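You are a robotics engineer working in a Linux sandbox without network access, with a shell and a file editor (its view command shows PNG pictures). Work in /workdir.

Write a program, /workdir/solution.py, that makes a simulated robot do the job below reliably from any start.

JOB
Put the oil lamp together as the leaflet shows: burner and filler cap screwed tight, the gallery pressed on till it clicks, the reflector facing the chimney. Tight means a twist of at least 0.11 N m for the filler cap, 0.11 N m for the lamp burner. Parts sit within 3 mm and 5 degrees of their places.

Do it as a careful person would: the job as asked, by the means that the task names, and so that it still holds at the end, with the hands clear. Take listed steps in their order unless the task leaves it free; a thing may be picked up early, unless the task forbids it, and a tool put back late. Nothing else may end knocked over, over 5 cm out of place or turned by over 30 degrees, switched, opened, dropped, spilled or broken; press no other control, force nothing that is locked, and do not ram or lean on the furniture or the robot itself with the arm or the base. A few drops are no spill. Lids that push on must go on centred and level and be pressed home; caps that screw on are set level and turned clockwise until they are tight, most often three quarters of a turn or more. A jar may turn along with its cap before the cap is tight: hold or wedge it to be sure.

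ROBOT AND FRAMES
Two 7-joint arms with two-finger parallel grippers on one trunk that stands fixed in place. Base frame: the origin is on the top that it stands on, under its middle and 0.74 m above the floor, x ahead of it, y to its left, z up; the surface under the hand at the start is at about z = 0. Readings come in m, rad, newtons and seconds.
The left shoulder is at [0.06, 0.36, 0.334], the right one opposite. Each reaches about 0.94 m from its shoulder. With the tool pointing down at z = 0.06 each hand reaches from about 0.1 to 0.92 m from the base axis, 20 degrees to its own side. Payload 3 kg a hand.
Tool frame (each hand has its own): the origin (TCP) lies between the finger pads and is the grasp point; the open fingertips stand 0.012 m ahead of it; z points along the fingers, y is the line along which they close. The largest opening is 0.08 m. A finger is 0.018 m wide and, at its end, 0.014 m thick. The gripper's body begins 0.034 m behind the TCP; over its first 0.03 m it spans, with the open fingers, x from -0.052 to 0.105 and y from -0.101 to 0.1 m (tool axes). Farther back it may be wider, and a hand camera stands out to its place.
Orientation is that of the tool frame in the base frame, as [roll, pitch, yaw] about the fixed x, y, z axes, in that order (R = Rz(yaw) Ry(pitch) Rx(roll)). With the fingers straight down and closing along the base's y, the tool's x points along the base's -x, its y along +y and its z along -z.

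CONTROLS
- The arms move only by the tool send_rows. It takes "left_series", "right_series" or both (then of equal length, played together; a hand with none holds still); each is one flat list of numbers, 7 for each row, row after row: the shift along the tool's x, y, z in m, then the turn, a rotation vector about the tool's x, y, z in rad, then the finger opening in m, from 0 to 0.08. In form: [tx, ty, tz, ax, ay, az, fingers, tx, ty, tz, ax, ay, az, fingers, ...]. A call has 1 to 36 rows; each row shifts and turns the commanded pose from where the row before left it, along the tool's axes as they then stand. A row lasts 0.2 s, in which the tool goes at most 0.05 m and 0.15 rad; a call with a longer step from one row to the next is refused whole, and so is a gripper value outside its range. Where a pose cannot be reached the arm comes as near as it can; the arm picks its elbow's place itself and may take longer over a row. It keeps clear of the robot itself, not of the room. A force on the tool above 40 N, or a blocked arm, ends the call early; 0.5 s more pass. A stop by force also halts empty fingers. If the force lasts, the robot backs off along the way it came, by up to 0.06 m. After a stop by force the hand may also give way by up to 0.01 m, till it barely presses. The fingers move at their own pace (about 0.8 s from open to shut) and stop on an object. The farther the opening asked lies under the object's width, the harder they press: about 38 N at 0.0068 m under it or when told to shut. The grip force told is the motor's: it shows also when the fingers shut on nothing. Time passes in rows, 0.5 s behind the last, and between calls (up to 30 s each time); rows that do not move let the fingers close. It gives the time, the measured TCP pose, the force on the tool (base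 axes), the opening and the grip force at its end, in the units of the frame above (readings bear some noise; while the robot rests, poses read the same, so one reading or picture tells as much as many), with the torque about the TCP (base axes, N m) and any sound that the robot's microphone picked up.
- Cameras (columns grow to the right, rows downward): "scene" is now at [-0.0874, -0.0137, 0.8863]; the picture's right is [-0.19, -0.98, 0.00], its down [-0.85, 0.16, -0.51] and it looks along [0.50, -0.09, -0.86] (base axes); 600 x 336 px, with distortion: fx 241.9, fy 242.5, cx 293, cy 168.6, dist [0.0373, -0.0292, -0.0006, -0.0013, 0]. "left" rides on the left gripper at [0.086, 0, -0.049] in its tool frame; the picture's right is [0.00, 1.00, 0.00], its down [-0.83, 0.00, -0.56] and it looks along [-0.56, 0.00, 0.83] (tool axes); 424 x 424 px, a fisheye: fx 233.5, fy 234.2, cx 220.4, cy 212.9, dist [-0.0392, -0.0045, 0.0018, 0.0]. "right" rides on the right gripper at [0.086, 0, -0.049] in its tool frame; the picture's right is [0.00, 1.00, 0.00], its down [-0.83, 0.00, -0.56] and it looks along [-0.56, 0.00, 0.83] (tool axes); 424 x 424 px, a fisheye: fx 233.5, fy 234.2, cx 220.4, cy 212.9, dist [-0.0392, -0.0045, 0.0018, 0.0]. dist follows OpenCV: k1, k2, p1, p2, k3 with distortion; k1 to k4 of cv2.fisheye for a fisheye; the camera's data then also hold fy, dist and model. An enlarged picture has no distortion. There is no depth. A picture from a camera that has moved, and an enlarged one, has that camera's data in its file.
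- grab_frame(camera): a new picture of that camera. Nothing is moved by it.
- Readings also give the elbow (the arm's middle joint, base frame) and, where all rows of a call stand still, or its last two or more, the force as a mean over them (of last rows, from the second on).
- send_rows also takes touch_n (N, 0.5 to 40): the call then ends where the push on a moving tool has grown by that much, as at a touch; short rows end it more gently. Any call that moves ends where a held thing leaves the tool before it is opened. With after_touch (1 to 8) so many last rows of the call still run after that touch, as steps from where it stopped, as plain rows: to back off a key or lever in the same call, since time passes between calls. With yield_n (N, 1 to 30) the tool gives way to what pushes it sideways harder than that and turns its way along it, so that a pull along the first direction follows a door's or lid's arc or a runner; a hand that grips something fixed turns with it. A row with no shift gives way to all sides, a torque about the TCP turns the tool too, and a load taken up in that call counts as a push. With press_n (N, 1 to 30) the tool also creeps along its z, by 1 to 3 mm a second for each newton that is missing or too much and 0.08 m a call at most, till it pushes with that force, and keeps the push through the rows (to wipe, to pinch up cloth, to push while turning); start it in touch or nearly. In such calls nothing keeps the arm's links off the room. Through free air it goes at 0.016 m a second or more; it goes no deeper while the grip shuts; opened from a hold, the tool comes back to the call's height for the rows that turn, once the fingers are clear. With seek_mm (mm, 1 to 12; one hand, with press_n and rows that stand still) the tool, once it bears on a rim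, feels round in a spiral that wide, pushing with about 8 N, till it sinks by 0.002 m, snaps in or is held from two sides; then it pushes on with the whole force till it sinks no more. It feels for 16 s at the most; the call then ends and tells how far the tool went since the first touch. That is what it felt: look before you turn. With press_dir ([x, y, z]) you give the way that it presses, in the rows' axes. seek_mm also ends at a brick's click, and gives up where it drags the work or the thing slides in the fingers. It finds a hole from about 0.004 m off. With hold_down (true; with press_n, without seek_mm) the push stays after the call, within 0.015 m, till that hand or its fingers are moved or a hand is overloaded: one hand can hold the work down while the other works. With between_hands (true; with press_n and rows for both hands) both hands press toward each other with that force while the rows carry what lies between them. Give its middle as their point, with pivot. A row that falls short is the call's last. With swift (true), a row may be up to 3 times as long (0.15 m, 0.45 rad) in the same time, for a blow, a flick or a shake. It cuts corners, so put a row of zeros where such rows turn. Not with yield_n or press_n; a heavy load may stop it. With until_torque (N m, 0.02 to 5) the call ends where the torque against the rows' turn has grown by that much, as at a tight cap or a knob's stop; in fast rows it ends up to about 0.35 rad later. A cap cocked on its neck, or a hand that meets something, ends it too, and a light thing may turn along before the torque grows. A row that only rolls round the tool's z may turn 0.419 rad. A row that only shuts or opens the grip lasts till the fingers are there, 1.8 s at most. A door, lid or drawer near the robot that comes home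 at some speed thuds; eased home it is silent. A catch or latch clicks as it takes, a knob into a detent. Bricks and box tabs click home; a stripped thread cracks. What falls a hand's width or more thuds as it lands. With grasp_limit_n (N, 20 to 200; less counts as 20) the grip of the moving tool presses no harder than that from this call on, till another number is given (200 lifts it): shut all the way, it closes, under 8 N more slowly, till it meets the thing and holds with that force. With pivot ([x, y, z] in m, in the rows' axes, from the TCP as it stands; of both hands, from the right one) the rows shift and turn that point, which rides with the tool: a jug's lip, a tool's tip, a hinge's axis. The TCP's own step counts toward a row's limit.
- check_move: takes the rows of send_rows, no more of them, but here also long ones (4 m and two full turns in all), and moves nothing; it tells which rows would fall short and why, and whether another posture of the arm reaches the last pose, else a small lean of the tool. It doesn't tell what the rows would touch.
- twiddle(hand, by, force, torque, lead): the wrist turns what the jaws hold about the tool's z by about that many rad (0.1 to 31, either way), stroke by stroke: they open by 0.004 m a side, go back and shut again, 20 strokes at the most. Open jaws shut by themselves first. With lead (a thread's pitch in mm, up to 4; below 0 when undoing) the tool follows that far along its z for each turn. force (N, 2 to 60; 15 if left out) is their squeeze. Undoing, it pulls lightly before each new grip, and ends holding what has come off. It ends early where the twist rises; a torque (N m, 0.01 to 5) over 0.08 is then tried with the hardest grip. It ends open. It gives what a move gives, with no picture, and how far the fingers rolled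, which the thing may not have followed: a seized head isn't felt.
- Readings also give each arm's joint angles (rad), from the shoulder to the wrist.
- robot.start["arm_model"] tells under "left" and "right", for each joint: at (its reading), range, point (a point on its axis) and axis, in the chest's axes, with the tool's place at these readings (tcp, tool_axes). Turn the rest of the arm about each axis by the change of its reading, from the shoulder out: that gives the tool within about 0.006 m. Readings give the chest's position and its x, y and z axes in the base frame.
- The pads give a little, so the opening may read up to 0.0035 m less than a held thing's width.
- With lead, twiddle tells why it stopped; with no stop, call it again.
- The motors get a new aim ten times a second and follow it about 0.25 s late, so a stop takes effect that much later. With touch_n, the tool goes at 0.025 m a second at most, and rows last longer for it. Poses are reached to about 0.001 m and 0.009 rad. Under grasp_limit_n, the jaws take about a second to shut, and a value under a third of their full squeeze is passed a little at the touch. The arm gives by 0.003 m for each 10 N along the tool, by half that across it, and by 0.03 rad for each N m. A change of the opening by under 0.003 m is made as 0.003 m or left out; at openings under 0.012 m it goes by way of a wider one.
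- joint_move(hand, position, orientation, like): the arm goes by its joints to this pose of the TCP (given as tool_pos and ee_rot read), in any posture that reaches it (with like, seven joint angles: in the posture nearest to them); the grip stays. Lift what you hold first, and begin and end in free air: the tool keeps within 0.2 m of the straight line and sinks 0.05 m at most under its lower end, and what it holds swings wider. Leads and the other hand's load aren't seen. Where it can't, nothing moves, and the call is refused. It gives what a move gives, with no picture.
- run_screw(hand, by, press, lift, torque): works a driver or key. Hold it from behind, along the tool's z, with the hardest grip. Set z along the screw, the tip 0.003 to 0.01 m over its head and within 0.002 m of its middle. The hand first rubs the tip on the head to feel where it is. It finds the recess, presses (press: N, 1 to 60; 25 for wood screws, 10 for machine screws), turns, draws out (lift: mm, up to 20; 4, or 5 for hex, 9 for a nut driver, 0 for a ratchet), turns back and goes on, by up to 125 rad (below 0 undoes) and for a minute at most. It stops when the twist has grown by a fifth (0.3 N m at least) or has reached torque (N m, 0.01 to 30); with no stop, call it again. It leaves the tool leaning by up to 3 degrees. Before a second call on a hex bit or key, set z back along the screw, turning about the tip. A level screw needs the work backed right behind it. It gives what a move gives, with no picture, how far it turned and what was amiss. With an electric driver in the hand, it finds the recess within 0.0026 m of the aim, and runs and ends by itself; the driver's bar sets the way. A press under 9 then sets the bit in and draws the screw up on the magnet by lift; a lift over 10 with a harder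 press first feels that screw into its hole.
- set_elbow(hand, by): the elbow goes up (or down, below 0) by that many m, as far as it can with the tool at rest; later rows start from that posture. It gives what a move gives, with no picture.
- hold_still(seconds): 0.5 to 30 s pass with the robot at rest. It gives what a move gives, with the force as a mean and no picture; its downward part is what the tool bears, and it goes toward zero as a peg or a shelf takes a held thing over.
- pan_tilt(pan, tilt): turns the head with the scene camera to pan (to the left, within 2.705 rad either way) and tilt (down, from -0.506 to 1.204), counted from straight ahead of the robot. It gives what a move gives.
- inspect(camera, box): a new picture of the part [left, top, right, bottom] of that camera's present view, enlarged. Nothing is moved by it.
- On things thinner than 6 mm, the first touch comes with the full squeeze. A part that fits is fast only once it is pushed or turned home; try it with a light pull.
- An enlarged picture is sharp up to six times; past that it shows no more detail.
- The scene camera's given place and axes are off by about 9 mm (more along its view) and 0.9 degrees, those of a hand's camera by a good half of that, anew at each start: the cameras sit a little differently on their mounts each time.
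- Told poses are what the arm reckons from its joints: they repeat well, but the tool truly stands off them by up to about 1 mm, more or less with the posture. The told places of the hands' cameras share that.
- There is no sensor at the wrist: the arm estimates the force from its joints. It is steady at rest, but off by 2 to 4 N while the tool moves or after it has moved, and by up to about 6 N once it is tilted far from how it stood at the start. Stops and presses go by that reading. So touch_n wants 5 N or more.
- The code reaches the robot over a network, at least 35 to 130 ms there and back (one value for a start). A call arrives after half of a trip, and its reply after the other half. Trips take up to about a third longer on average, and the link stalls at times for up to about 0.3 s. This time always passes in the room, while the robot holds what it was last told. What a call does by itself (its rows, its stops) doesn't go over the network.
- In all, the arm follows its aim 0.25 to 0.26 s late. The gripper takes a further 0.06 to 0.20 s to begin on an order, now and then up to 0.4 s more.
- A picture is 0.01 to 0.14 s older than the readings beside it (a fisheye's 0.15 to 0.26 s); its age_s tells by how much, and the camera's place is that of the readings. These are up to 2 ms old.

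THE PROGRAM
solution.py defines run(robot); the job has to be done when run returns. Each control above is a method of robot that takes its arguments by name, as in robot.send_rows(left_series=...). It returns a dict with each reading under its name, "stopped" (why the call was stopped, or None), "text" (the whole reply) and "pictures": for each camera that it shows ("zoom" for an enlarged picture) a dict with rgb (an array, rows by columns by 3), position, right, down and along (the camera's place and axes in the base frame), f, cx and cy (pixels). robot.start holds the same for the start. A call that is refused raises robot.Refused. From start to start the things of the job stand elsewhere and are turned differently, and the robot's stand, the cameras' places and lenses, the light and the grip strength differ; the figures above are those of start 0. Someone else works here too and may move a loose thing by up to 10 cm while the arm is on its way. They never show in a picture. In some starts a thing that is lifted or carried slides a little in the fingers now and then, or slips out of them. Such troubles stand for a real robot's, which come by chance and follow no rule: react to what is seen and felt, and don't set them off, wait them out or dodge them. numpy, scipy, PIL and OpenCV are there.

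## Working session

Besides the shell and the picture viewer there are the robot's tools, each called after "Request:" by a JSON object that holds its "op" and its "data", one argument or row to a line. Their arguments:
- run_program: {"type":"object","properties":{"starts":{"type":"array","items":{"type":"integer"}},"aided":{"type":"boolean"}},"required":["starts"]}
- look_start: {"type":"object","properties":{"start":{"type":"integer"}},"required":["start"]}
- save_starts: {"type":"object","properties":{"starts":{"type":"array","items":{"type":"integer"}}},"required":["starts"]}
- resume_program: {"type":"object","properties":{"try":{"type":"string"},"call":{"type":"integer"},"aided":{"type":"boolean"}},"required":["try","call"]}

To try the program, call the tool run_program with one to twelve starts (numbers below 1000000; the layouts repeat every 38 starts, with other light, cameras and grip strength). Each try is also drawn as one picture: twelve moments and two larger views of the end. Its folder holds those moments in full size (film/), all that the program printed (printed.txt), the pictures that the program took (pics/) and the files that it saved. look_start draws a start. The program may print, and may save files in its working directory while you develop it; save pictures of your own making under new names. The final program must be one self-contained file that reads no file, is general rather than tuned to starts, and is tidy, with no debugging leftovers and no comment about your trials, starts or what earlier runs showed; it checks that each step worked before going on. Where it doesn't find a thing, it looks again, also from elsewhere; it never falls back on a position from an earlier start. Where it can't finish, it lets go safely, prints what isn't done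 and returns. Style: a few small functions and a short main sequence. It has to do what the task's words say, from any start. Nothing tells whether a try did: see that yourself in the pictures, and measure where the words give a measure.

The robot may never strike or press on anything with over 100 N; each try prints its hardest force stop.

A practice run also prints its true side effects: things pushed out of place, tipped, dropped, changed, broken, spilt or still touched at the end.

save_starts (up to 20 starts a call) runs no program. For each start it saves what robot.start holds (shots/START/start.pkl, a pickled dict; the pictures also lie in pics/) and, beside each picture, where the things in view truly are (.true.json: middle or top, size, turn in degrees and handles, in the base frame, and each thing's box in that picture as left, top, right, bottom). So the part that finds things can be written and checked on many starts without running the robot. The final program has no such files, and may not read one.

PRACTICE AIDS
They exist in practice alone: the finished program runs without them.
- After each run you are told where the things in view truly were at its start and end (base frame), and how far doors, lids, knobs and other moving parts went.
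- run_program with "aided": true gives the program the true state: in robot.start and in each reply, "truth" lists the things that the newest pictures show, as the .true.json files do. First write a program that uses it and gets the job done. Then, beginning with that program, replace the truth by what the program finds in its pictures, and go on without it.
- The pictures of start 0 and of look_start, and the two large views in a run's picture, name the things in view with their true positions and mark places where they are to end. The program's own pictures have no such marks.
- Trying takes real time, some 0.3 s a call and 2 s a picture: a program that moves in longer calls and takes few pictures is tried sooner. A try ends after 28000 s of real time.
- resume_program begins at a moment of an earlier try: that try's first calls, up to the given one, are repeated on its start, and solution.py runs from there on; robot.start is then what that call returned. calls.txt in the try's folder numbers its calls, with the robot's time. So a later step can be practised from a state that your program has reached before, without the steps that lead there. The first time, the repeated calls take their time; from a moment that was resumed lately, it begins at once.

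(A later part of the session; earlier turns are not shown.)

```bash
cd /workdir; cat src/i_find.py src/j_job.py
```

```text
# ---------------------------------------------------------------- finding things

THINGS = (LEAFLET, FONT, BLOCK, REFLECTOR, RACK, WICK, CHIMNEY, BURNER, GALLERY, CAP, SIEVE, SPREADER)
SPOTS = [np.array([x, y, 0.0]) for y in (0, 240, -240, 480, -480) for x in (130, 330, 530)]


def top_view(views, low, high):
    """Views from one spot, joined into one that looks straight down and shows a millimetre of the table per pixel."""
    eye, size = views[0].eye, (int(high[1] - low[1]), int(high[0] - low[0]))
    place, centre = pose(eye) @ spin("z", -np.pi / 2) @ spin("x", np.pi), (high - eye[:2])[::-1]

    def lens(focal, middle):
        return np.array([(focal, 0, middle[0]), (0, focal, middle[1]), (0, 0, 1)])
    total = 0
    for view in views:
        weight = np.outer(*map(np.hanning, view.size[::-1]))[..., None] * (view.focal / 500) ** 6
        warp = lens(eye[2], centre) @ place[:3, :3].T @ view.pose[:3, :3] @ inv(lens(view.focal, view.centre))
        total = total + cv2.warpPerspective(np.dstack([view.rgb * weight, weight]).astype(np.float32), warp, size)
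    return View((total[..., :3] / (total[..., 3:] + 1e-12)).astype(np.uint8), eye[2], centre, place)


def colour_masks(rgb):
    """Which pixels have which colour, judged against the table's green."""
    logs = np.log(cv2.GaussianBlur(rgb.astype(np.float32), (0, 0), 1) + 6)
    tints = np.dstack([logs[..., ::2] - logs[..., 1:2], logs.mean(-1)])
    table = tints[(tints[..., :2] < -0.12).all(-1)]
    red, blue, light = np.moveaxis(tints - (np.median(table, axis=0) if len(table) else 0), -1, 0)
    grey = (red > 0.1) & (blue > 0.7 * red) & (blue > 0.1) & (blue < 0.48)
    masks = {"paper": grey & (red > 0.18) & (light > 0.2), "red": (red > 0.9) & (blue > -0.2),
             "wood": (red > 0.3) & (red < 0.65) & (abs(blue + 0.1) < 0.2),
             "glass": (red < 0.18) & (blue > 0.08) & (blue > 1.4 * red + 0.01), "brass": blue < -0.33, "steel": grey}
    return {colour: cv2.morphologyEx((mask & rgb.any(-1)).astype(np.uint8), cv2.MORPH_OPEN, np.ones((3, 3)))
            for colour, mask in masks.items()}


def silhouette(view, solid, place):
    return cv2.convexHull(view.project(moved(place, solid.skin)).astype(np.float32))


def centroid(outline):
    moments = cv2.moments(outline)
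    return np.array([moments["m10"], moments["m01"]]) / moments["m00"]


def overlap(a, b):
    shared = cv2.intersectConvexConvex(a, b)[0]
    return shared / (cv2.contourArea(a) + cv2.contourArea(b) - shared)


def fit_patch(view, shape, patch):
    """The merit and the pose of the shape that best explains a patch of its colour."""
    body, guesses = shape.solids[0], []
    for place, doubt in rests(shape):
        for _ in range(2):
            here, there = (view.on_level(centroid(o), shape.middle[2]) for o in (silhouette(view, body, place), patch))
            place = pose(there - here) @ place
        guesses.append((overlap(silhouette(view, body, place), patch) - doubt, place))
    guesses = sorted(guesses, key=lambda guess: -guess[0])[:24 if shape in (FONT, SIEVE) else 6]
    view = view.around(patch[:, 0], 60).reduced(120 / shape.radius)
    return best_of((share + quality, place) for share, guess in guesses if share > 0.4
                   for quality, place in [fit_resting(view, shape, guess, 5 + shape.radius / 15)])


def patches_of(cell, view, mask, colour):
    """Outlines of the patches in a colour's mask that no known thing explains."""
    for shape, place in cell.things():
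        for solid in shape.solids:
            if solid.colour == colour or solid.colour not in ("wood", "glass", "brass"):
                outline = silhouette(view, solid, place).astype(np.int32)
                cv2.polylines(cv2.fillConvexPoly(mask, outline, 0), [outline], True, 0, 9)
    contours, _ = cv2.findContours(mask, cv2.RETR_LIST, cv2.CHAIN_APPROX_SIMPLE)
    return [cv2.convexHull(contour).astype(np.float32) for contour in contours if cv2.contourArea(contour, True) < -50]


def plausible(cell, shape, place, mirages):
    """Whether a thing can rest there: on the table, beside the font, and not where it was sought in vain."""
    spot = moved(place, shape.middle)[0, :2]
    in_font = FONT in cell.places and norm(spot - cell.places[FONT][:2, 3]) < 75
    return (-20 < spot[0] < 730 and abs(spot[1]) < 640 and not in_font
            and not any(thing is shape and norm((where - place)[:2, 3]) < 12 for thing, where in mirages))


def find_in_holders(cell, view, record):
    """Look for missing parts in their holders, which look alike from both ends."""
    for shape, (holder, slot) in HOLDERS.items():
        if shape in cell.missing() and holder in cell.places:
            fits = [fit_in_holder(view, shape, cell.places[holder] @ spin("z", turn) @ slot) for turn in (0, np.pi)]
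            quality, place = best_of(fits)
            STATE['other'] = min(fits[0][0], fits[1][0]); found_hook(view, shape, place, quality, quality > SEEN)  # DBG
            if quality > SEEN and abs(fits[0][0] - fits[1][0]) > 0.12:
                record(shape, place)


def find_things(cell, view, record, mirages=()):
    """Search a top view for the things that are missing, colour by colour, and record where each one is."""
    for colour, mask in colour_masks(view.rgb).items():
        view.screens = cell.things()
        patches = patches_of(cell, view, mask, colour)
        fits = [(*fit_patch(view, shape, patch), shape, index) for index, patch in enumerate(patches)
                for shape in cell.missing() if shape.solids[0].colour == colour and shape is not REFLECTOR
                and 0.15 < cv2.contourArea(patch) / shape.radius ** 2 < 8]
        for merit, place, shape, index in sorted(fits, key=lambda fit: -fit[0]):
            found_hook(view, shape, place, merit, merit > 0.85 and patches[index] is not None and shape not in cell.places)  # DBG
            free = patches[index] is not None and shape not in cell.places
            if free and merit > 1 + shape.radius / 1000 and plausible(cell, shape, place, mirages):
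                record(shape, place)
                patches[index] = None
        if colour == "wood":
            view.screens = cell.things()
            find_in_holders(cell, view, record)


def survey(cell):
    """Move both hands out of the way and find what the head's camera shows."""
    robot = cell.robot
    for arm in sorted(cell.arms, key=lambda arm: arm.side * arm.tool[1, 3]):
        cell.travel(arm, READY)
    robot.pan_tilt(pan=0, tilt=1.15)
    picture = robot.grab_frame(camera="scene")["pictures"]["scene"]
    whole, half = view_of(picture), picture["f"] * np.array([0.28, 0.157])
    middles = whole.project(np.array([(x, y, 0) for x in (110, 320, 550, 880) for y in (390, 10, -370)]))
    boxes = np.c_[middles - half, middles + half].clip(0, np.tile(whole.size, 2)).astype(int).tolist()
    tiles = [view_of(robot.inspect(camera="scene", box=box_)["pictures"]["zoom"]) for box_ in boxes]
    for v in [whole] + tiles: log(v, 'A')  # DBG
    find_things(cell, top_view([whole, *tiles], np.array([-40, -700]), np.array([1250, 700])), cell.sighted, cell.mirages)


def look_down(cell, spot, roll):
    """Find what a hand's camera shows from high above a spot on the table, and take a closer look at each part."""
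    arm = min(cell.arms, key=lambda arm: (arm.held is not None, -arm.side * spot[1] + 200 * cell.parked(arm)))
    cell.go(arm, viewpoint(cell, arm, spot, (0, 0, -330), roll))
    view, missing = arm.look(spot, 190), cell.missing()
    log(view, 'hand')  # DBG
    find_things(cell, top_view([view], spot[:2] - 260, spot[:2] + 260), cell.measured)
    for shape in [part.shape for part in PARTS if part.shape in missing and part.shape in cell.places]:
        with suppress(Trouble):
            measure_loose(cell, arm, shape)
            cell.confirmed.add(shape)


def locate(cell, *wanted):
    """Look for missing things: where they were last, then with the head's camera, then all over the table."""
    last = [cell.lost[shape][:3, 3] * (1, 1, 0) for shape in cell.missing() if shape in wanted and shape in cell.lost]
    for roll, spot in product((-2.2, 0.8), [*last, None, *SPOTS]):
        if not set(wanted) & set(cell.missing()):
            return
        print('  locate', [KEY[s] for s in cell.missing()], spot, STATE.get('clock'))  # DBG
        with suppress(Trouble):
            survey(cell) if spot is None else look_down(cell, spot, roll)
    raise Trouble("it is nowhere to be seen")
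# ---------------------------------------------------------------- the job

LEAD = 2.0


def ways_to_seat(cell, arm, part, grip):
    return ways_down(arm, cell.seat(part) @ part.turns() @ grip, part.entry + 35,
                     finger_boxes(part.width, part.width + 8), cell.obstacles(arm, part.shape))


def ways_to_part(cell, arm, part, grip):
    """The clear ways to a grip on a part: from above or, if the part stands free, along a leaning tool's fingers."""
    tools = [t for t in cell.places[part.shape] @ part.turns() @ grip if abs(t[2, 1]) < 0.15 and t[2, 2] < -0.2]
    fingers, obstacles = finger_boxes(part.width, min(80, part.width + part.room)), cell.obstacles(arm, part.shape)
    load = [(inv(grip), low.clip((-99, -99, 5)), high, 0) for low, high in part.shape.bounds]
    leaning = [tool for tool in tools if tool[2, 2] > -0.85 and part.shape not in HOLDERS]
    return ways_down(arm, tools, max(60, part.entry), fingers, obstacles) + easiest_first(
        approach(arm, tool, -65 * tool[:3, 2], fingers + load, obstacles) for tool in leaning)


def grip_options(cell, part):
    """Ways to take a part, each with the ways to its seat in that grip; the easiest first."""
    options = []
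    for penalty, grip in part.grips():
        while options and options[0][0] < penalty + 1:
            yield options.pop(0)[1:]
        for arm in cell.arms:
            takes = ways_to_part(cell, arm, part, grip)
            puts = takes and ways_to_seat(cell, arm, part, grip)
            options += [(take.cost + puts[0].cost + penalty + take.lift[:2].any(), take, puts) for take in takes if puts]
        options.sort(key=lambda option: option[0])
    yield from (option[1:] for option in options)


def choose_grip(cell, part):
    """The first way to take a part for its seat that the robot confirms, or else the easiest one, or else None."""
    unconfirmed = []
    for take, puts in islice(grip_options(cell, part), 30):
        cell.park(cell.other(take.arm))
        if take.possible() and any(map(Way.possible, puts[:4])):
            return take
        print('  impossible', take.arm.name, round(take.cost, 2), take.tool[:3, 2], take.lift, take.hover)  # DBG
        unconfirmed.append(take)
    return unconfirmed[0] if unconfirmed else None


def choose_spare_grip(cell, part):
    """A way to take a part just to move it, and the part as the fingers then feel it."""
    felt = {way: variant for variant, grip in part.spare_grips() for arm in cell.arms
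            for way in ways_to_part(cell, arm, variant, grip)}
    way = likeliest(sorted(felt, key=lambda way: way.cost + 2 * (felt[way].width != part.width)))
    if way is None:
        cell.lose(part.shape)
        raise Trouble("there is no clear way to grip it")
    return way, felt[way]


def grasp(cell, part, way, grip):
    """From the way's upper end, close the fingers on the part and lift it."""
    arm, place = way.arm, cell.places[part.shape]
    arm.opening = min(80, part.width + part.room)
    arm.glide(pose(way.lift * 0.45) @ place @ grip, step=9)
    if arm.glide(place @ grip, step=4, touch_n=10):
        arm.set_fingers(0, grasp_limit_n=200 if part.fastening == "click" else 30)
    print('  grip', round(arm.width, 1))  # DBG
    if abs(arm.width + 1 - part.width) < min(3.5, part.width - 2):
        arm.held, arm.grip, arm.origin = part, inv(arm.tool) @ place, cell.places.pop(part.shape)
    else:
        arm.set_fingers(part.width + part.room)
    arm.glide(pose(way.lift) @ arm.tool)
    if arm.held is None:
        arm.failures.append(way.hover)
        raise Trouble("the fingers missed it")


def pick(cell, part):
    """Take the part from where it rests, by way of a free spot if need be, and return the arm that holds it."""
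    for _ in range(5):
        way = choose_grip(cell, part)
        way, felt = (way, part) if way else choose_spare_grip(cell, part)
        grip = inv(cell.places[part.shape]) @ way.tool
        print(part.name, way.arm.name, 'cost', round(way.cost, 2), 'tilt', round(np.arccos(min(1, -way.tool[2, 2])), 2), round(np.arccos(min(1, -grip[2, 2])), 2), felt.room, felt.width, way.lift.round(), way.hover.round(2), STATE.get('clock'))  # DBG
        cell.go(way.arm, way.hover)
        if measure_loose(cell, way.arm, part.shape):
            grasp(cell, felt, way, grip)
            if felt is part:
                return way.arm
            put_back(cell, way.arm, part)
    raise Trouble("it offers no grip that fits")


def height_over(arm, place):
    return (arm.tool @ arm.grip - place)[2, 3]


def lower(arm, place, entry, rest):
    """Let the held part down from `entry` to `rest` above a place, feeling for the way in if it catches on a rim."""
    arm.glide(raised(place, entry + 4) @ inv(arm.grip))
    arm.look(place[:3, 3], 40)
    print('  over', (arm.tool @ arm.grip - place)[:3, 3])  # DBG
    for _ in range(3):
        arm.glide(raised(arm.tool, rest / 2 - 1 - height_over(arm, place)), step=3, touch_n=8)
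        print('  in', STATE['n'], (arm.tool @ arm.grip - place)[:3, 3], arm.force, bool(arm.stopped))  # DBG
        if height_over(arm, place) > rest + 3.5:
            arm.press_down(10, 5, seek_mm=4)
            print('  seek', STATE['n'], (arm.tool @ arm.grip - place)[:3, 3], arm.force, str(arm.stopped)[30:50])  # DBG
        if height_over(arm, place) < rest + 3.5:
            return True
    return False


def resting_places(cell, arm):
    """Where the held part may be set down: back in its holder, or on a free spot, upright or lying as it lay."""
    shape, obstacles = arm.held.shape, cell.obstacles(arm)
    attitudes = [] if shape in HOLDERS else [np.eye(4)]
    if arm.origin[2, 2] < 0.9:
        attitudes.append(pose(moved(arm.origin, shape.middle)[0] * (-1, -1, 0)) @ arm.origin)
    if not attitudes:
        return arm.origin @ arm.held.turns()
    free = [spot for spot in SPOTS if (norm(obstacles[:, :3] - spot, axis=1) - obstacles[:, 3]).min() > 40 + shape.radius]
    return [pose(spot) @ turn @ attitude for spot in free for turn in arm.held.turns()[::2] for attitude in attitudes]


def offers_grip(cell, part, place):
    """Whether the part could be taken for its seat from that place."""
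    imagined = copy(cell)
    imagined.places = {**cell.places, part.shape: place}
    return any(take.cost + puts[0].cost < 5 for take, puts in islice(grip_options(imagined, part), 1))


def put_back(cell, arm, part=None):
    """Set down what the arm holds; if the part is given, where it can be taken again for its seat."""
    shape, width = arm.held.shape, arm.held.width
    tools = [place @ inv(arm.grip) for place in resting_places(cell, arm)]
    ways = ways_down(arm, tools, 60, finger_boxes(width, width + 8), cell.obstacles(arm))
    handy = (way for way in ways[:60:3] if part and offers_grip(cell, part, way.tool @ arm.grip))
    way = next(filter(Way.possible, handy), None) or likeliest(ways)
    if way is None:
        raise Trouble("there is no clear way to set it down")
    place = way.tool @ arm.grip
    print('  put', place[:3, 3], place[:3, 2], round(way.cost, 2))  # DBG
    cell.go(arm, way.hover)
    lower(arm, place, 35, 0)
    if height_over(arm, place) < 15:
        arm.let_go()
        cell.places[shape] = place
    arm.glide(raised(arm.tool, 60))


def seat_part(cell, arm, part, seat):
    """From above the lamp, aim the held part at its seat (in the font's frame), lower it and let go if it is in."""
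    measure_held(cell, arm)
    arm.glide(raised(cell.places[FONT] @ seat, part.entry + part.lookout) @ inv(arm.grip))
    measure_held(cell, arm, measure_mouth(cell, arm, part))
    checkpoint(cell, seat)  # DBG
    arm.heard = ""
    if lower(arm, cell.places[FONT] @ seat, part.entry, part.rest):
        if part.fastening == "click":
            for f in (8, 11, 14, 17, 20, 24): arm.heard or arm.press_down(f, 4) or arm.heard and print('  snapped at', f, arm.force)  # DBG
            arm.press_down(30, 8)
            print('  press', height_over(arm, cell.seat(part)), arm.force, arm.heard)  # DBG
        measure_held(cell, arm, measure_mouth(cell, arm, part))
        print('  down', (arm.tool @ arm.grip - cell.seat(part))[:3, 3])  # DBG
        if "snap" in arm.heard or height_over(arm, cell.seat(part)) < 2.5 + part.rest * (part.fastening != "click"):
            arm.let_go()


def insert(cell, arm, part):
    """Carry the held part to the lamp and leave it in its seat. If it will not go in, set it down for a new grip."""
    way = likeliest(ways_to_seat(cell, arm, part, inv(arm.grip)))
    if way is not None:
        seat = inv(cell.places[FONT]) @ way.tool @ arm.grip
        cell.go(arm, way.hover)
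        for _ in range(3):
            try:
                seat_part(cell, arm, part, seat)
            finally:
                if arm.held is None:
                    cell.fitted.append(part)
                arm.rise_to(way.tool[2, 3] + (45 if arm.held is None else way.lift[2]))
            if arm.held is None:
                return
    put_back(cell, arm, part)
    raise Trouble("it does not go in as it was held")


def choose_arc(cell, part):
    """The way down to the part and the angle of the longest clear stroke that turns it clockwise from there."""
    options, fingers = [], finger_boxes(part.width, part.width + 10)
    for arm, turn in product(cell.arms, part.turns()[::12]):
        joints = nearest_posture(cell.seat(part) @ turn @ part.grips()[0][1], arm.side)
        if joints is not None:
            rolled = np.tile(joints, (29, 1))
            rolled[:, 6] = np.linspace(-2.8, 1.4, 29)[::-arm.side]
            obstacles, run = cell.obstacles(arm, part.shape), []
            for tool in link_frames(rolled, arm.side)[TOOL]:
                way = approach(arm, tool, 45 * UP, fingers, obstacles)
                run = run + [way] if way and way.cost < 3 else []
                if len(run) > 8:
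                    cost = max(way.cost for way in run) + 30 / len(run) + norm(arm.tool[:3, 3] - tool[:3, 3]) / 1000
                    options.append((-cost, run[0], 0.15 * (len(run) - 1)))
    if not options:
        raise Trouble("there is no room to turn it")
    return best_of(options)[1:]


def tighten(cell, part):
    """Run the part down its thread in long strokes, then pull it tight."""
    way, arc = choose_arc(cell, part)
    arm, grip = way.arm, inv(cell.seat(part)) @ way.tool
    print('  arc', arm.name, round(arc, 2), way.hover, STATE.get('clock'))  # DBG
    cell.go(arm, way.hover)
    arm.opening, resisted, tight = part.width + 10, False, False
    try:
        for _ in range(25):
            height = height_on_lamp(cell, arm, part, part.rest + 5)
            if tight and height < 2:
                return
            if tight:
                raise Trouble("it jams before it is home")
            start = raised(cell.seat(part) @ grip, height)
            if not close(arm.tool, start, 50, 0.3):
                cell.go(arm, way.hover)
            arm.glide(start, step=8)
            before = arm.joints[6]  # DBG
            if height > 0.8 and not resisted:
                arm.set_fingers(0, grasp_limit_n=20)
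                arm.roll(min(arc, 2 * np.pi * (height - 0.3) / LEAD), press_n=4, until_torque=0.2)
                resisted = arm.stopped
                print('  turn', round(arm.joints[6] - before, 2), arm.force, arm.torque, bool(resisted))  # DBG
                arm.set_fingers(part.width + 10)
            else:
                arm.read(cell.robot.twiddle(hand=arm.name, by=1.2, force=15, torque=0.25, lead=LEAD))
                print('  twiddle', STATE['n'], STATE['clock'], str(arm.stopped)[:60])  # DBG
                resisted, tight = False, "twist" in str(arm.stopped)
            turned = rotation_vector(inv(start) @ arm.tool)[2]
            arm.roll(-((turned + 1) % (2 * np.pi) - 1))
        raise Trouble("it does not get tight")
    finally:
        arm.rise_to(way.tool[2, 3] + 45)


def assemble(cell, part):
    """Take up the work on a part wherever it stands, and finish it."""
    locate(cell, FONT, part.shape)
    if part not in cell.fitted:
        insert(cell, next((arm for arm in cell.arms if arm.held), None) or pick(cell, part), part)
        checkpoint(cell)  # DBG
    if part.fastening == "screw":
        tighten(cell, part)
    else:
        height_on_lamp(cell, min(cell.arms, key=cell.parked), part, 2 if part.fastening else 4.5 + part.rest)
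    for arm in cell.arms:
        arm.failures.clear()
    checkpoint(cell)  # DBG


def persist(name, step, cell, subject):
    """Repeat a step until it works. False if it never does."""
    for _ in range(10):
        try:
            step(cell, subject)
            return True
        except (Trouble, cell.robot.Refused, ValueError, cv2.error) as trouble:
            print(f"{name}: {trouble}")
    return False


def run(robot):
    cell, to_do = Cell(robot), list(PARTS)
    for arm in cell.arms:
        arm.rise_to(400, step=40)
    if all(persist(f"{arm.name} camera", calibrate_on_font, cell, arm) for arm in cell.arms):
        with suppress(Trouble, robot.Refused):
            locate(cell, *[part.shape for part in PARTS])
        checkpoint(cell)  # DBG
        while to_do and persist(to_do[0].name, assemble, cell, to_do[0]):
            to_do.pop(0)
    for arm in sorted(cell.arms, key=lambda arm: arm.held is None):
        with suppress(Trouble, robot.Refused):
            if arm.held is not None:
                put_back(cell, arm)
            cell.park(arm)
    print("Not done: " + ", ".join(part.name for part in to_do) if to_do else "The lamp is put together.")
```

```bash
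cd /workdir; cat dev/stress.py; cat dev/wrap_real.py; cat dev/aided.py; cat dev/sh.py dev/show.py
```

```text
"""practice only: let parts fall after the lift, to exercise the recovery"""
import sys; sys.path.insert(0,'/workdir/dev')
import aided; from aided import *
def body(robot):
    rng=np.random.default_rng(int(abs(robot.start['left_tool_pos'][1])*1e6+abs(robot.start['right_tool_pos'][0])*1e5))
    drop={p.name for p in PARTS if rng.random()<(.75 if p.shape in (SIEVE,CAP,BURNER,SPREADER) else .5)}; real=L.grasp
    def grasp(cell,part,way,grip):
        real(cell,part,way,grip); a=way.arm
        if part.name in drop:
            drop.remove(part.name); small=part.shape in (SIEVE,CAP,BURNER,SPREADER)
            a.glide(raised(a.tool,-15))
            if small:
                for _ in range(10):
                    g=a.tool@spin('y',rng.uniform(-.6,.6)); q=nearest_posture(g,a.side,a.joints)
                    if q is not None and abs(q-a.joints).max()<.9 and gap(link_frames(q[None],a.side),a.boxes(),cell.obstacles(a))[0]>4: a.glide(g); break
            T=a.tool@a.grip; a.lost[part.shape]=raised(T,-T[2,3]); a.let_go(); a.read(robot.hold_still(seconds=1.5)); raise Trouble('DROP')
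    L.grasp=grasp; cell=Cell(robot); done=[]
    for a in cell.arms: a.rise_to(400,step=40)
    for a in cell.arms: persist('cam',calibrate_on_font,cell,a)
    with suppress(Trouble): locate(cell,*[p.shape for p in PARTS])
    checkpoint(cell)
    for p in PARTS:
        if p.shape in (GALLERY,CHIMNEY) and PARTS[3] not in cell.fitted or p.shape is CHIMNEY and PARTS[5] not in cell.fitted: continue
        for k in range(6):
            try: assemble(cell,p); break
            except (Trouble,robot.Refused) as t:
                print(f'{p.name}: {t}')
                if 'nowhere' in str(t): break
        if p not in cell.fitted:
            print('FAILED: '+p.name)
            for a in cell.arms:
                if a.held:
                    with suppress(Trouble): put_back(cell,a)
                    a.held=None
    for a in cell.arms:
        with suppress(Trouble): cell.park(a)
def run(robot): aided.main(robot,body,aided=False)
import sys; sys.path.insert(0,'/workdir/dev')
import aided
def run(robot): aided.main(robot,aided=False)
"""dev wrapper: logging + truth survey"""
import re,sys,pickle,traceback,time; sys.path.insert(0,'/workdir/dev')
import numpy as np
import lamp as L
from lamp import *
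np.set_printoptions(precision=2,suppress=True,linewidth=200)
NAMES={'filler sieve':SIEVE,'filler cap':CAP,'round wick':WICK,'lamp burner':BURNER,'flame spreader':SPREADER,'chimney gallery':GALLERY,'glass chimney':CHIMNEY,'lamp reflector':REFLECTOR,'oil lamp font':FONT,'slotted block':BLOCK,'lamp parts rack':RACK,'lamp leaflet':LEAFLET,'post':POST}
KEY={v:k for k,v in NAMES.items()}
LOG=[]; STATE={}; TIMES={}
def six(T): return np.r_[T[:3,3],rotation_vector(T)*1e3]
def log(view,tag,shape=None,place=None):
    c=STATE.get('cell')
    LOG.append(dict(rgb=view.rgb,focal=view.focal,centre=view.centre,told=view.pose,view=view if tag=='cal' else None,pose=view.pose,tag=tag,shape=KEY.get(shape,'lamp'),place=place,
        fitted=[p.name for p in c.fitted] if c else [],font=c.places.get(FONT) if c else None,screens=[(KEY[s],p) for s,p in view.screens if s in KEY],
        arms=[(a.tool,a.width,a.joints,a.correction) for a in c.arms] if c else None,n=STATE.get('n')))
def sounds(r): return [k if v is None or v=='' else (k,str(v)[:200].split('; the commanded')[0]) for k,v in r.items() if 'joints allow' not in k and not k.startswith(('left_','right_','chest','head')) and k not in('clock','stopped','text','pictures','truth')]
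def places(T):
    W={}
    for n,sh in NAMES.items():
        if n not in T or sh is POST: continue
        t=T[n]; g=pose([*np.array(t['centre'][:2])*1e3,t['foot_top_z'][0]*1e3],[0,0,np.radians(t['yaw'])])
        if sh is FONT: g=g@pose([10.6,-7.3,0])
        if sh is REFLECTOR: g=g@pose([0,2.2,0])
        if sh is LEAFLET: g=g@spin('z',np.pi/2)
        W[sh]=g
    return W
def truth_survey(cell):
    import truth; T=truth.truth(STATE['start']%38) if 'truth' not in cell.robot.start else {t['name']:t for t in cell.robot.start['truth']}
    for a in cell.arms: a.swing(nearest_posture(pose((500,180*a.side,420))@DOWN,a.side))
    cell.robot.pan_tilt(pan=0,tilt=1.15); cell.robot.hold_still(seconds=.6)
    r=cell.robot.grab_frame(camera='scene'); P=r['pictures']['scene']; T.update({t['name']:t for t in r.get('truth',[])}); v=view_of(P); log(v,'scene')
    if STATE.get('tiles',True):
      for x,y in product((150,450),(400,130,-130,-400)):
        u=v.project(np.array([x,y,0.])); w=P['f']*.27; h=w*.56
        r=cell.robot.inspect(camera='scene',box=[int(u[0]-w),int(u[1]-h),int(u[0]+w),int(u[1]+h)]); T.update({t['name']:t for t in r.get('truth',[])})
        log(view_of(r['pictures']['zoom']),'tile')
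    STATE['truth']=T; cell.places=places(T)
CHECK={}
def checkpoint(c,extra=None):
    for e in LOG:
        if e['view'] is not None: e['pose']=e['view'].pose; e['view']=None
    CHECK[STATE['n']]=dict(places={KEY[s]:p for s,p in c.places.items()},fitted=[p.name for p in c.fitted],extra=extra,
        errors=c.errors,arms=[dict(correction=a.correction,bias=a.bias.copy(),looks=a.looks,grip=a.grip,origin=a.origin,opening=a.opening,held=a.held and a.held.name) for a in c.arms])
    pickle.dump(CHECK,open('check.pkl','wb')); print('  @',STATE['n'])
def restore_from(robot,run,n):
    k=pickle.load(open(f'/workdir/runs/{run}/check.pkl','rb'))[n]; P={p.name:p for p in PARTS}
    robot.start={**robot.start,'pictures':pickle.load(open('/workdir/shots/0/start.pkl','rb'))['pictures']}; STATE['n']=n
    c=Cell(robot); c.errors=k.get('errors',[]); c.places={NAMES[s]:p for s,p in k['places'].items()}; c.places[POST]=np.eye(4); c.fitted=[P[x] for x in k['fitted']]
    for a,d in zip(c.arms,k['arms']): a.__dict__.update(d); a.held=P.get(d['held']); a.read(robot.start)
    return c,k['extra']
def true(shape):
    t=STATE.get('now',{}).get(KEY[shape]); return '' if t is None else f"T{(np.array([*t['centre'],t['foot_top_z'][0]])*1e3).round().tolist()}"
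def note(arm,r):
    STATE['clock']=r['clock']
    if r.get('heard') or (r.get('stopped') and 'as was asked' not in r['stopped'] and 'amount asked' not in r['stopped'] and 'it sank' not in r['stopped']): print('  !',STATE.get('n'),r['clock'],r.get('heard'),str(r.get('stopped'))[:70],arm.joints,arm.told,arm.force)
    if arm.held is not None and arm.opening==0 and arm.width<arm.held.width-4 and not STATE.get('lost'): STATE['lost']=True; print('  ! LOST',STATE.get('n'),r['clock'],arm.width,arm.tool[:3,3])
def refind(cell):
    for a in cell.arms:
        if a.held is not None and a.width<a.held.width-4: a.held=None; a.set_fingers(80); STATE['lost']=False
    want=[s for s in [FONT]+[p.shape for p in PARTS if p not in cell.fitted and all(a.held is not p for a in cell.arms)] if s not in cell.places]
    if want:
        for a in cell.arms: cell.park(a)
        r=cell.robot.grab_frame(camera='scene'); log(view_of(r['pictures']['scene']),'scene'); W=places({t['name']:t for t in r['truth']})
        for t in r['truth']:
            if NAMES.get(t['name']) in want: print('  refind',{k:v for k,v in t.items() if k!='box'}); cell.places[NAMES[t['name']]]=W[NAMES[t['name']]]
def found_hook(view,sh,p,merit,free):
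    if free and (merit<1.5 and sh not in HOLDERS or STATE['n']>60): print('  found',KEY[sh],p[:3,3],round(p[2,2],2),round(merit,2))
L.found_hook=found_hook; L.KEY=KEY
L.true,L.note,L.refind=true,note,refind
L.six,L.log,L.sounds,L.checkpoint,L.STATE=six,log,sounds,checkpoint,STATE
class Counter:
    def __init__(s,r): s._r=r; s.start=r.start; s.Refused=r.Refused; STATE['n']=0
    def __getattr__(s,k):
        f=getattr(s._r,k)
        def g(**a):
            STATE['n']+=1; t=time.time()
            try:
                r=f(**a)
                for t_ in r.get('truth',[]) if k in('inspect','grab_frame') else []:
                    o=STATE.setdefault('now',{}).get(t_['name']); STATE['now'][t_['name']]=t_
                    if o and norm(np.subtract(o['centre'],t_['centre']))>.004 and abs(o['centre'][2]-t_['centre'][2])<.003 and t_['foot_top_z'][0]<.01: print('  ! MOVED',STATE['n'],t_['name'],o['centre'],t_['centre'],o['yaw'],t_['yaw'])
                return r
            finally: TIMES.setdefault(k,[]).append(time.time()-t)
        return g
_init=Cell.__init__
def init(self,robot): _init(self,robot); STATE['cell']=self
Cell.__init__=init
def main(robot,fn=None,aided=True):
    if aided: L.survey=truth_survey
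    t=time.time(); out=sys.stdout; sys.stdout=open('out.txt','w',buffering=1)
    try: (fn or L.run)(Counter(robot))
    except Exception: traceback.print_exc(file=sys.stdout)
    for e in LOG:
        v=e.pop('view')
        if v is not None: e['pose']=v.pose
    pickle.dump((LOG,STATE.get('truth')),open('log.pkl','wb')); sys.stdout=out; print(''.join(l[:110].rstrip()+'\n' for l in open('out.txt') if re.match(r'  ! LOST|(?!.*DROP)[\w .]+: ',l))[-500:],end=''); print('real',round(time.time()-t),'cpu',round(time.process_time()),'calls',STATE['n'])
"""python3 sh.py cols scale run:idx,idx run:idx ... (suffix r = raw)"""
from show import *
import glob
cols,sc=int(sys.argv[1]),float(sys.argv[2]); ims=[];labs=[]
for a in sys.argv[3:]:
    r,idx=a.split(':'); d=sorted(glob.glob(f'/workdir/runs/*{r}'))[-1]; LOG,T=load(d)
    for i in idx.split(','):
        e=LOG[int(i.rstrip('r'))]; raw=i.endswith('r') or e['place'] is None
        sh=None if raw else shape_of(e)
        ims.append(overlay(view_at(e),[] if raw else [(sh,e['place'])],sc)); labs.append(f"{r} {i} {e['tag']}")
mont(ims,cols=cols,labels=labs)
from viz import *
import aided,sys
from lamp import *
def load(run):
    import glob
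    d=run if '/' in str(run) else glob.glob(f'/workdir/runs/{int(run):03d}_*')[0]
    return pickle.load(open(d+'/log.pkl','rb'))
def shape_of(e):
    if e['shape']!='lamp': return aided.NAMES[e['shape']]
    sh=FONT
    for p in PARTS:
        if p.name in e['fitted']: sh=sh.plus(p.shape,p.seat)
    return sh
def view_at(e,fingers=True):
    v=View.__new__(View); v.rgb,v.focal,v.centre,v.told,v.pose=e['rgb'],e['focal'],e['centre'],e['told'],e['pose']; v.size=np.array(v.rgb.shape[1::-1])
    v.screens=[(aided.NAMES[n],p) for n,p in e['screens']]
    for tool,w,q,c in e['arms'] or []:
        if fingers and abs(tool@CAMERA-v.told).max()<15: v.screens.append((Shape(*[box(*zip(lo,hi),'black') for _,lo,hi,_ in finger_boxes(w,w)]),tool)); v.tool=tool
    return v
if __name__=='__main__':
    LOG,T=load(sys.argv[1])
    if len(sys.argv)<3: print(' '.join(f"{i}:{e['tag']}/{e['shape'].split()[-1]}@{e['n']}" for i,e in enumerate(LOG))); sys.exit()
    idx=list(eval(sys.argv[2])); sc=float(sys.argv[4]) if len(sys.argv)>4 else 1
    mont([overlay(view_at(LOG[i]),[(shape_of(LOG[i]),LOG[i]['place'])] if LOG[i]['place'] is not None and len(sys.argv)<6 else [],sc) for i in idx],cols=int(sys.argv[3]) if len(sys.argv)>3 else 4,labels=[f"{i} {LOG[i]['tag']}" for i in idx])
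```

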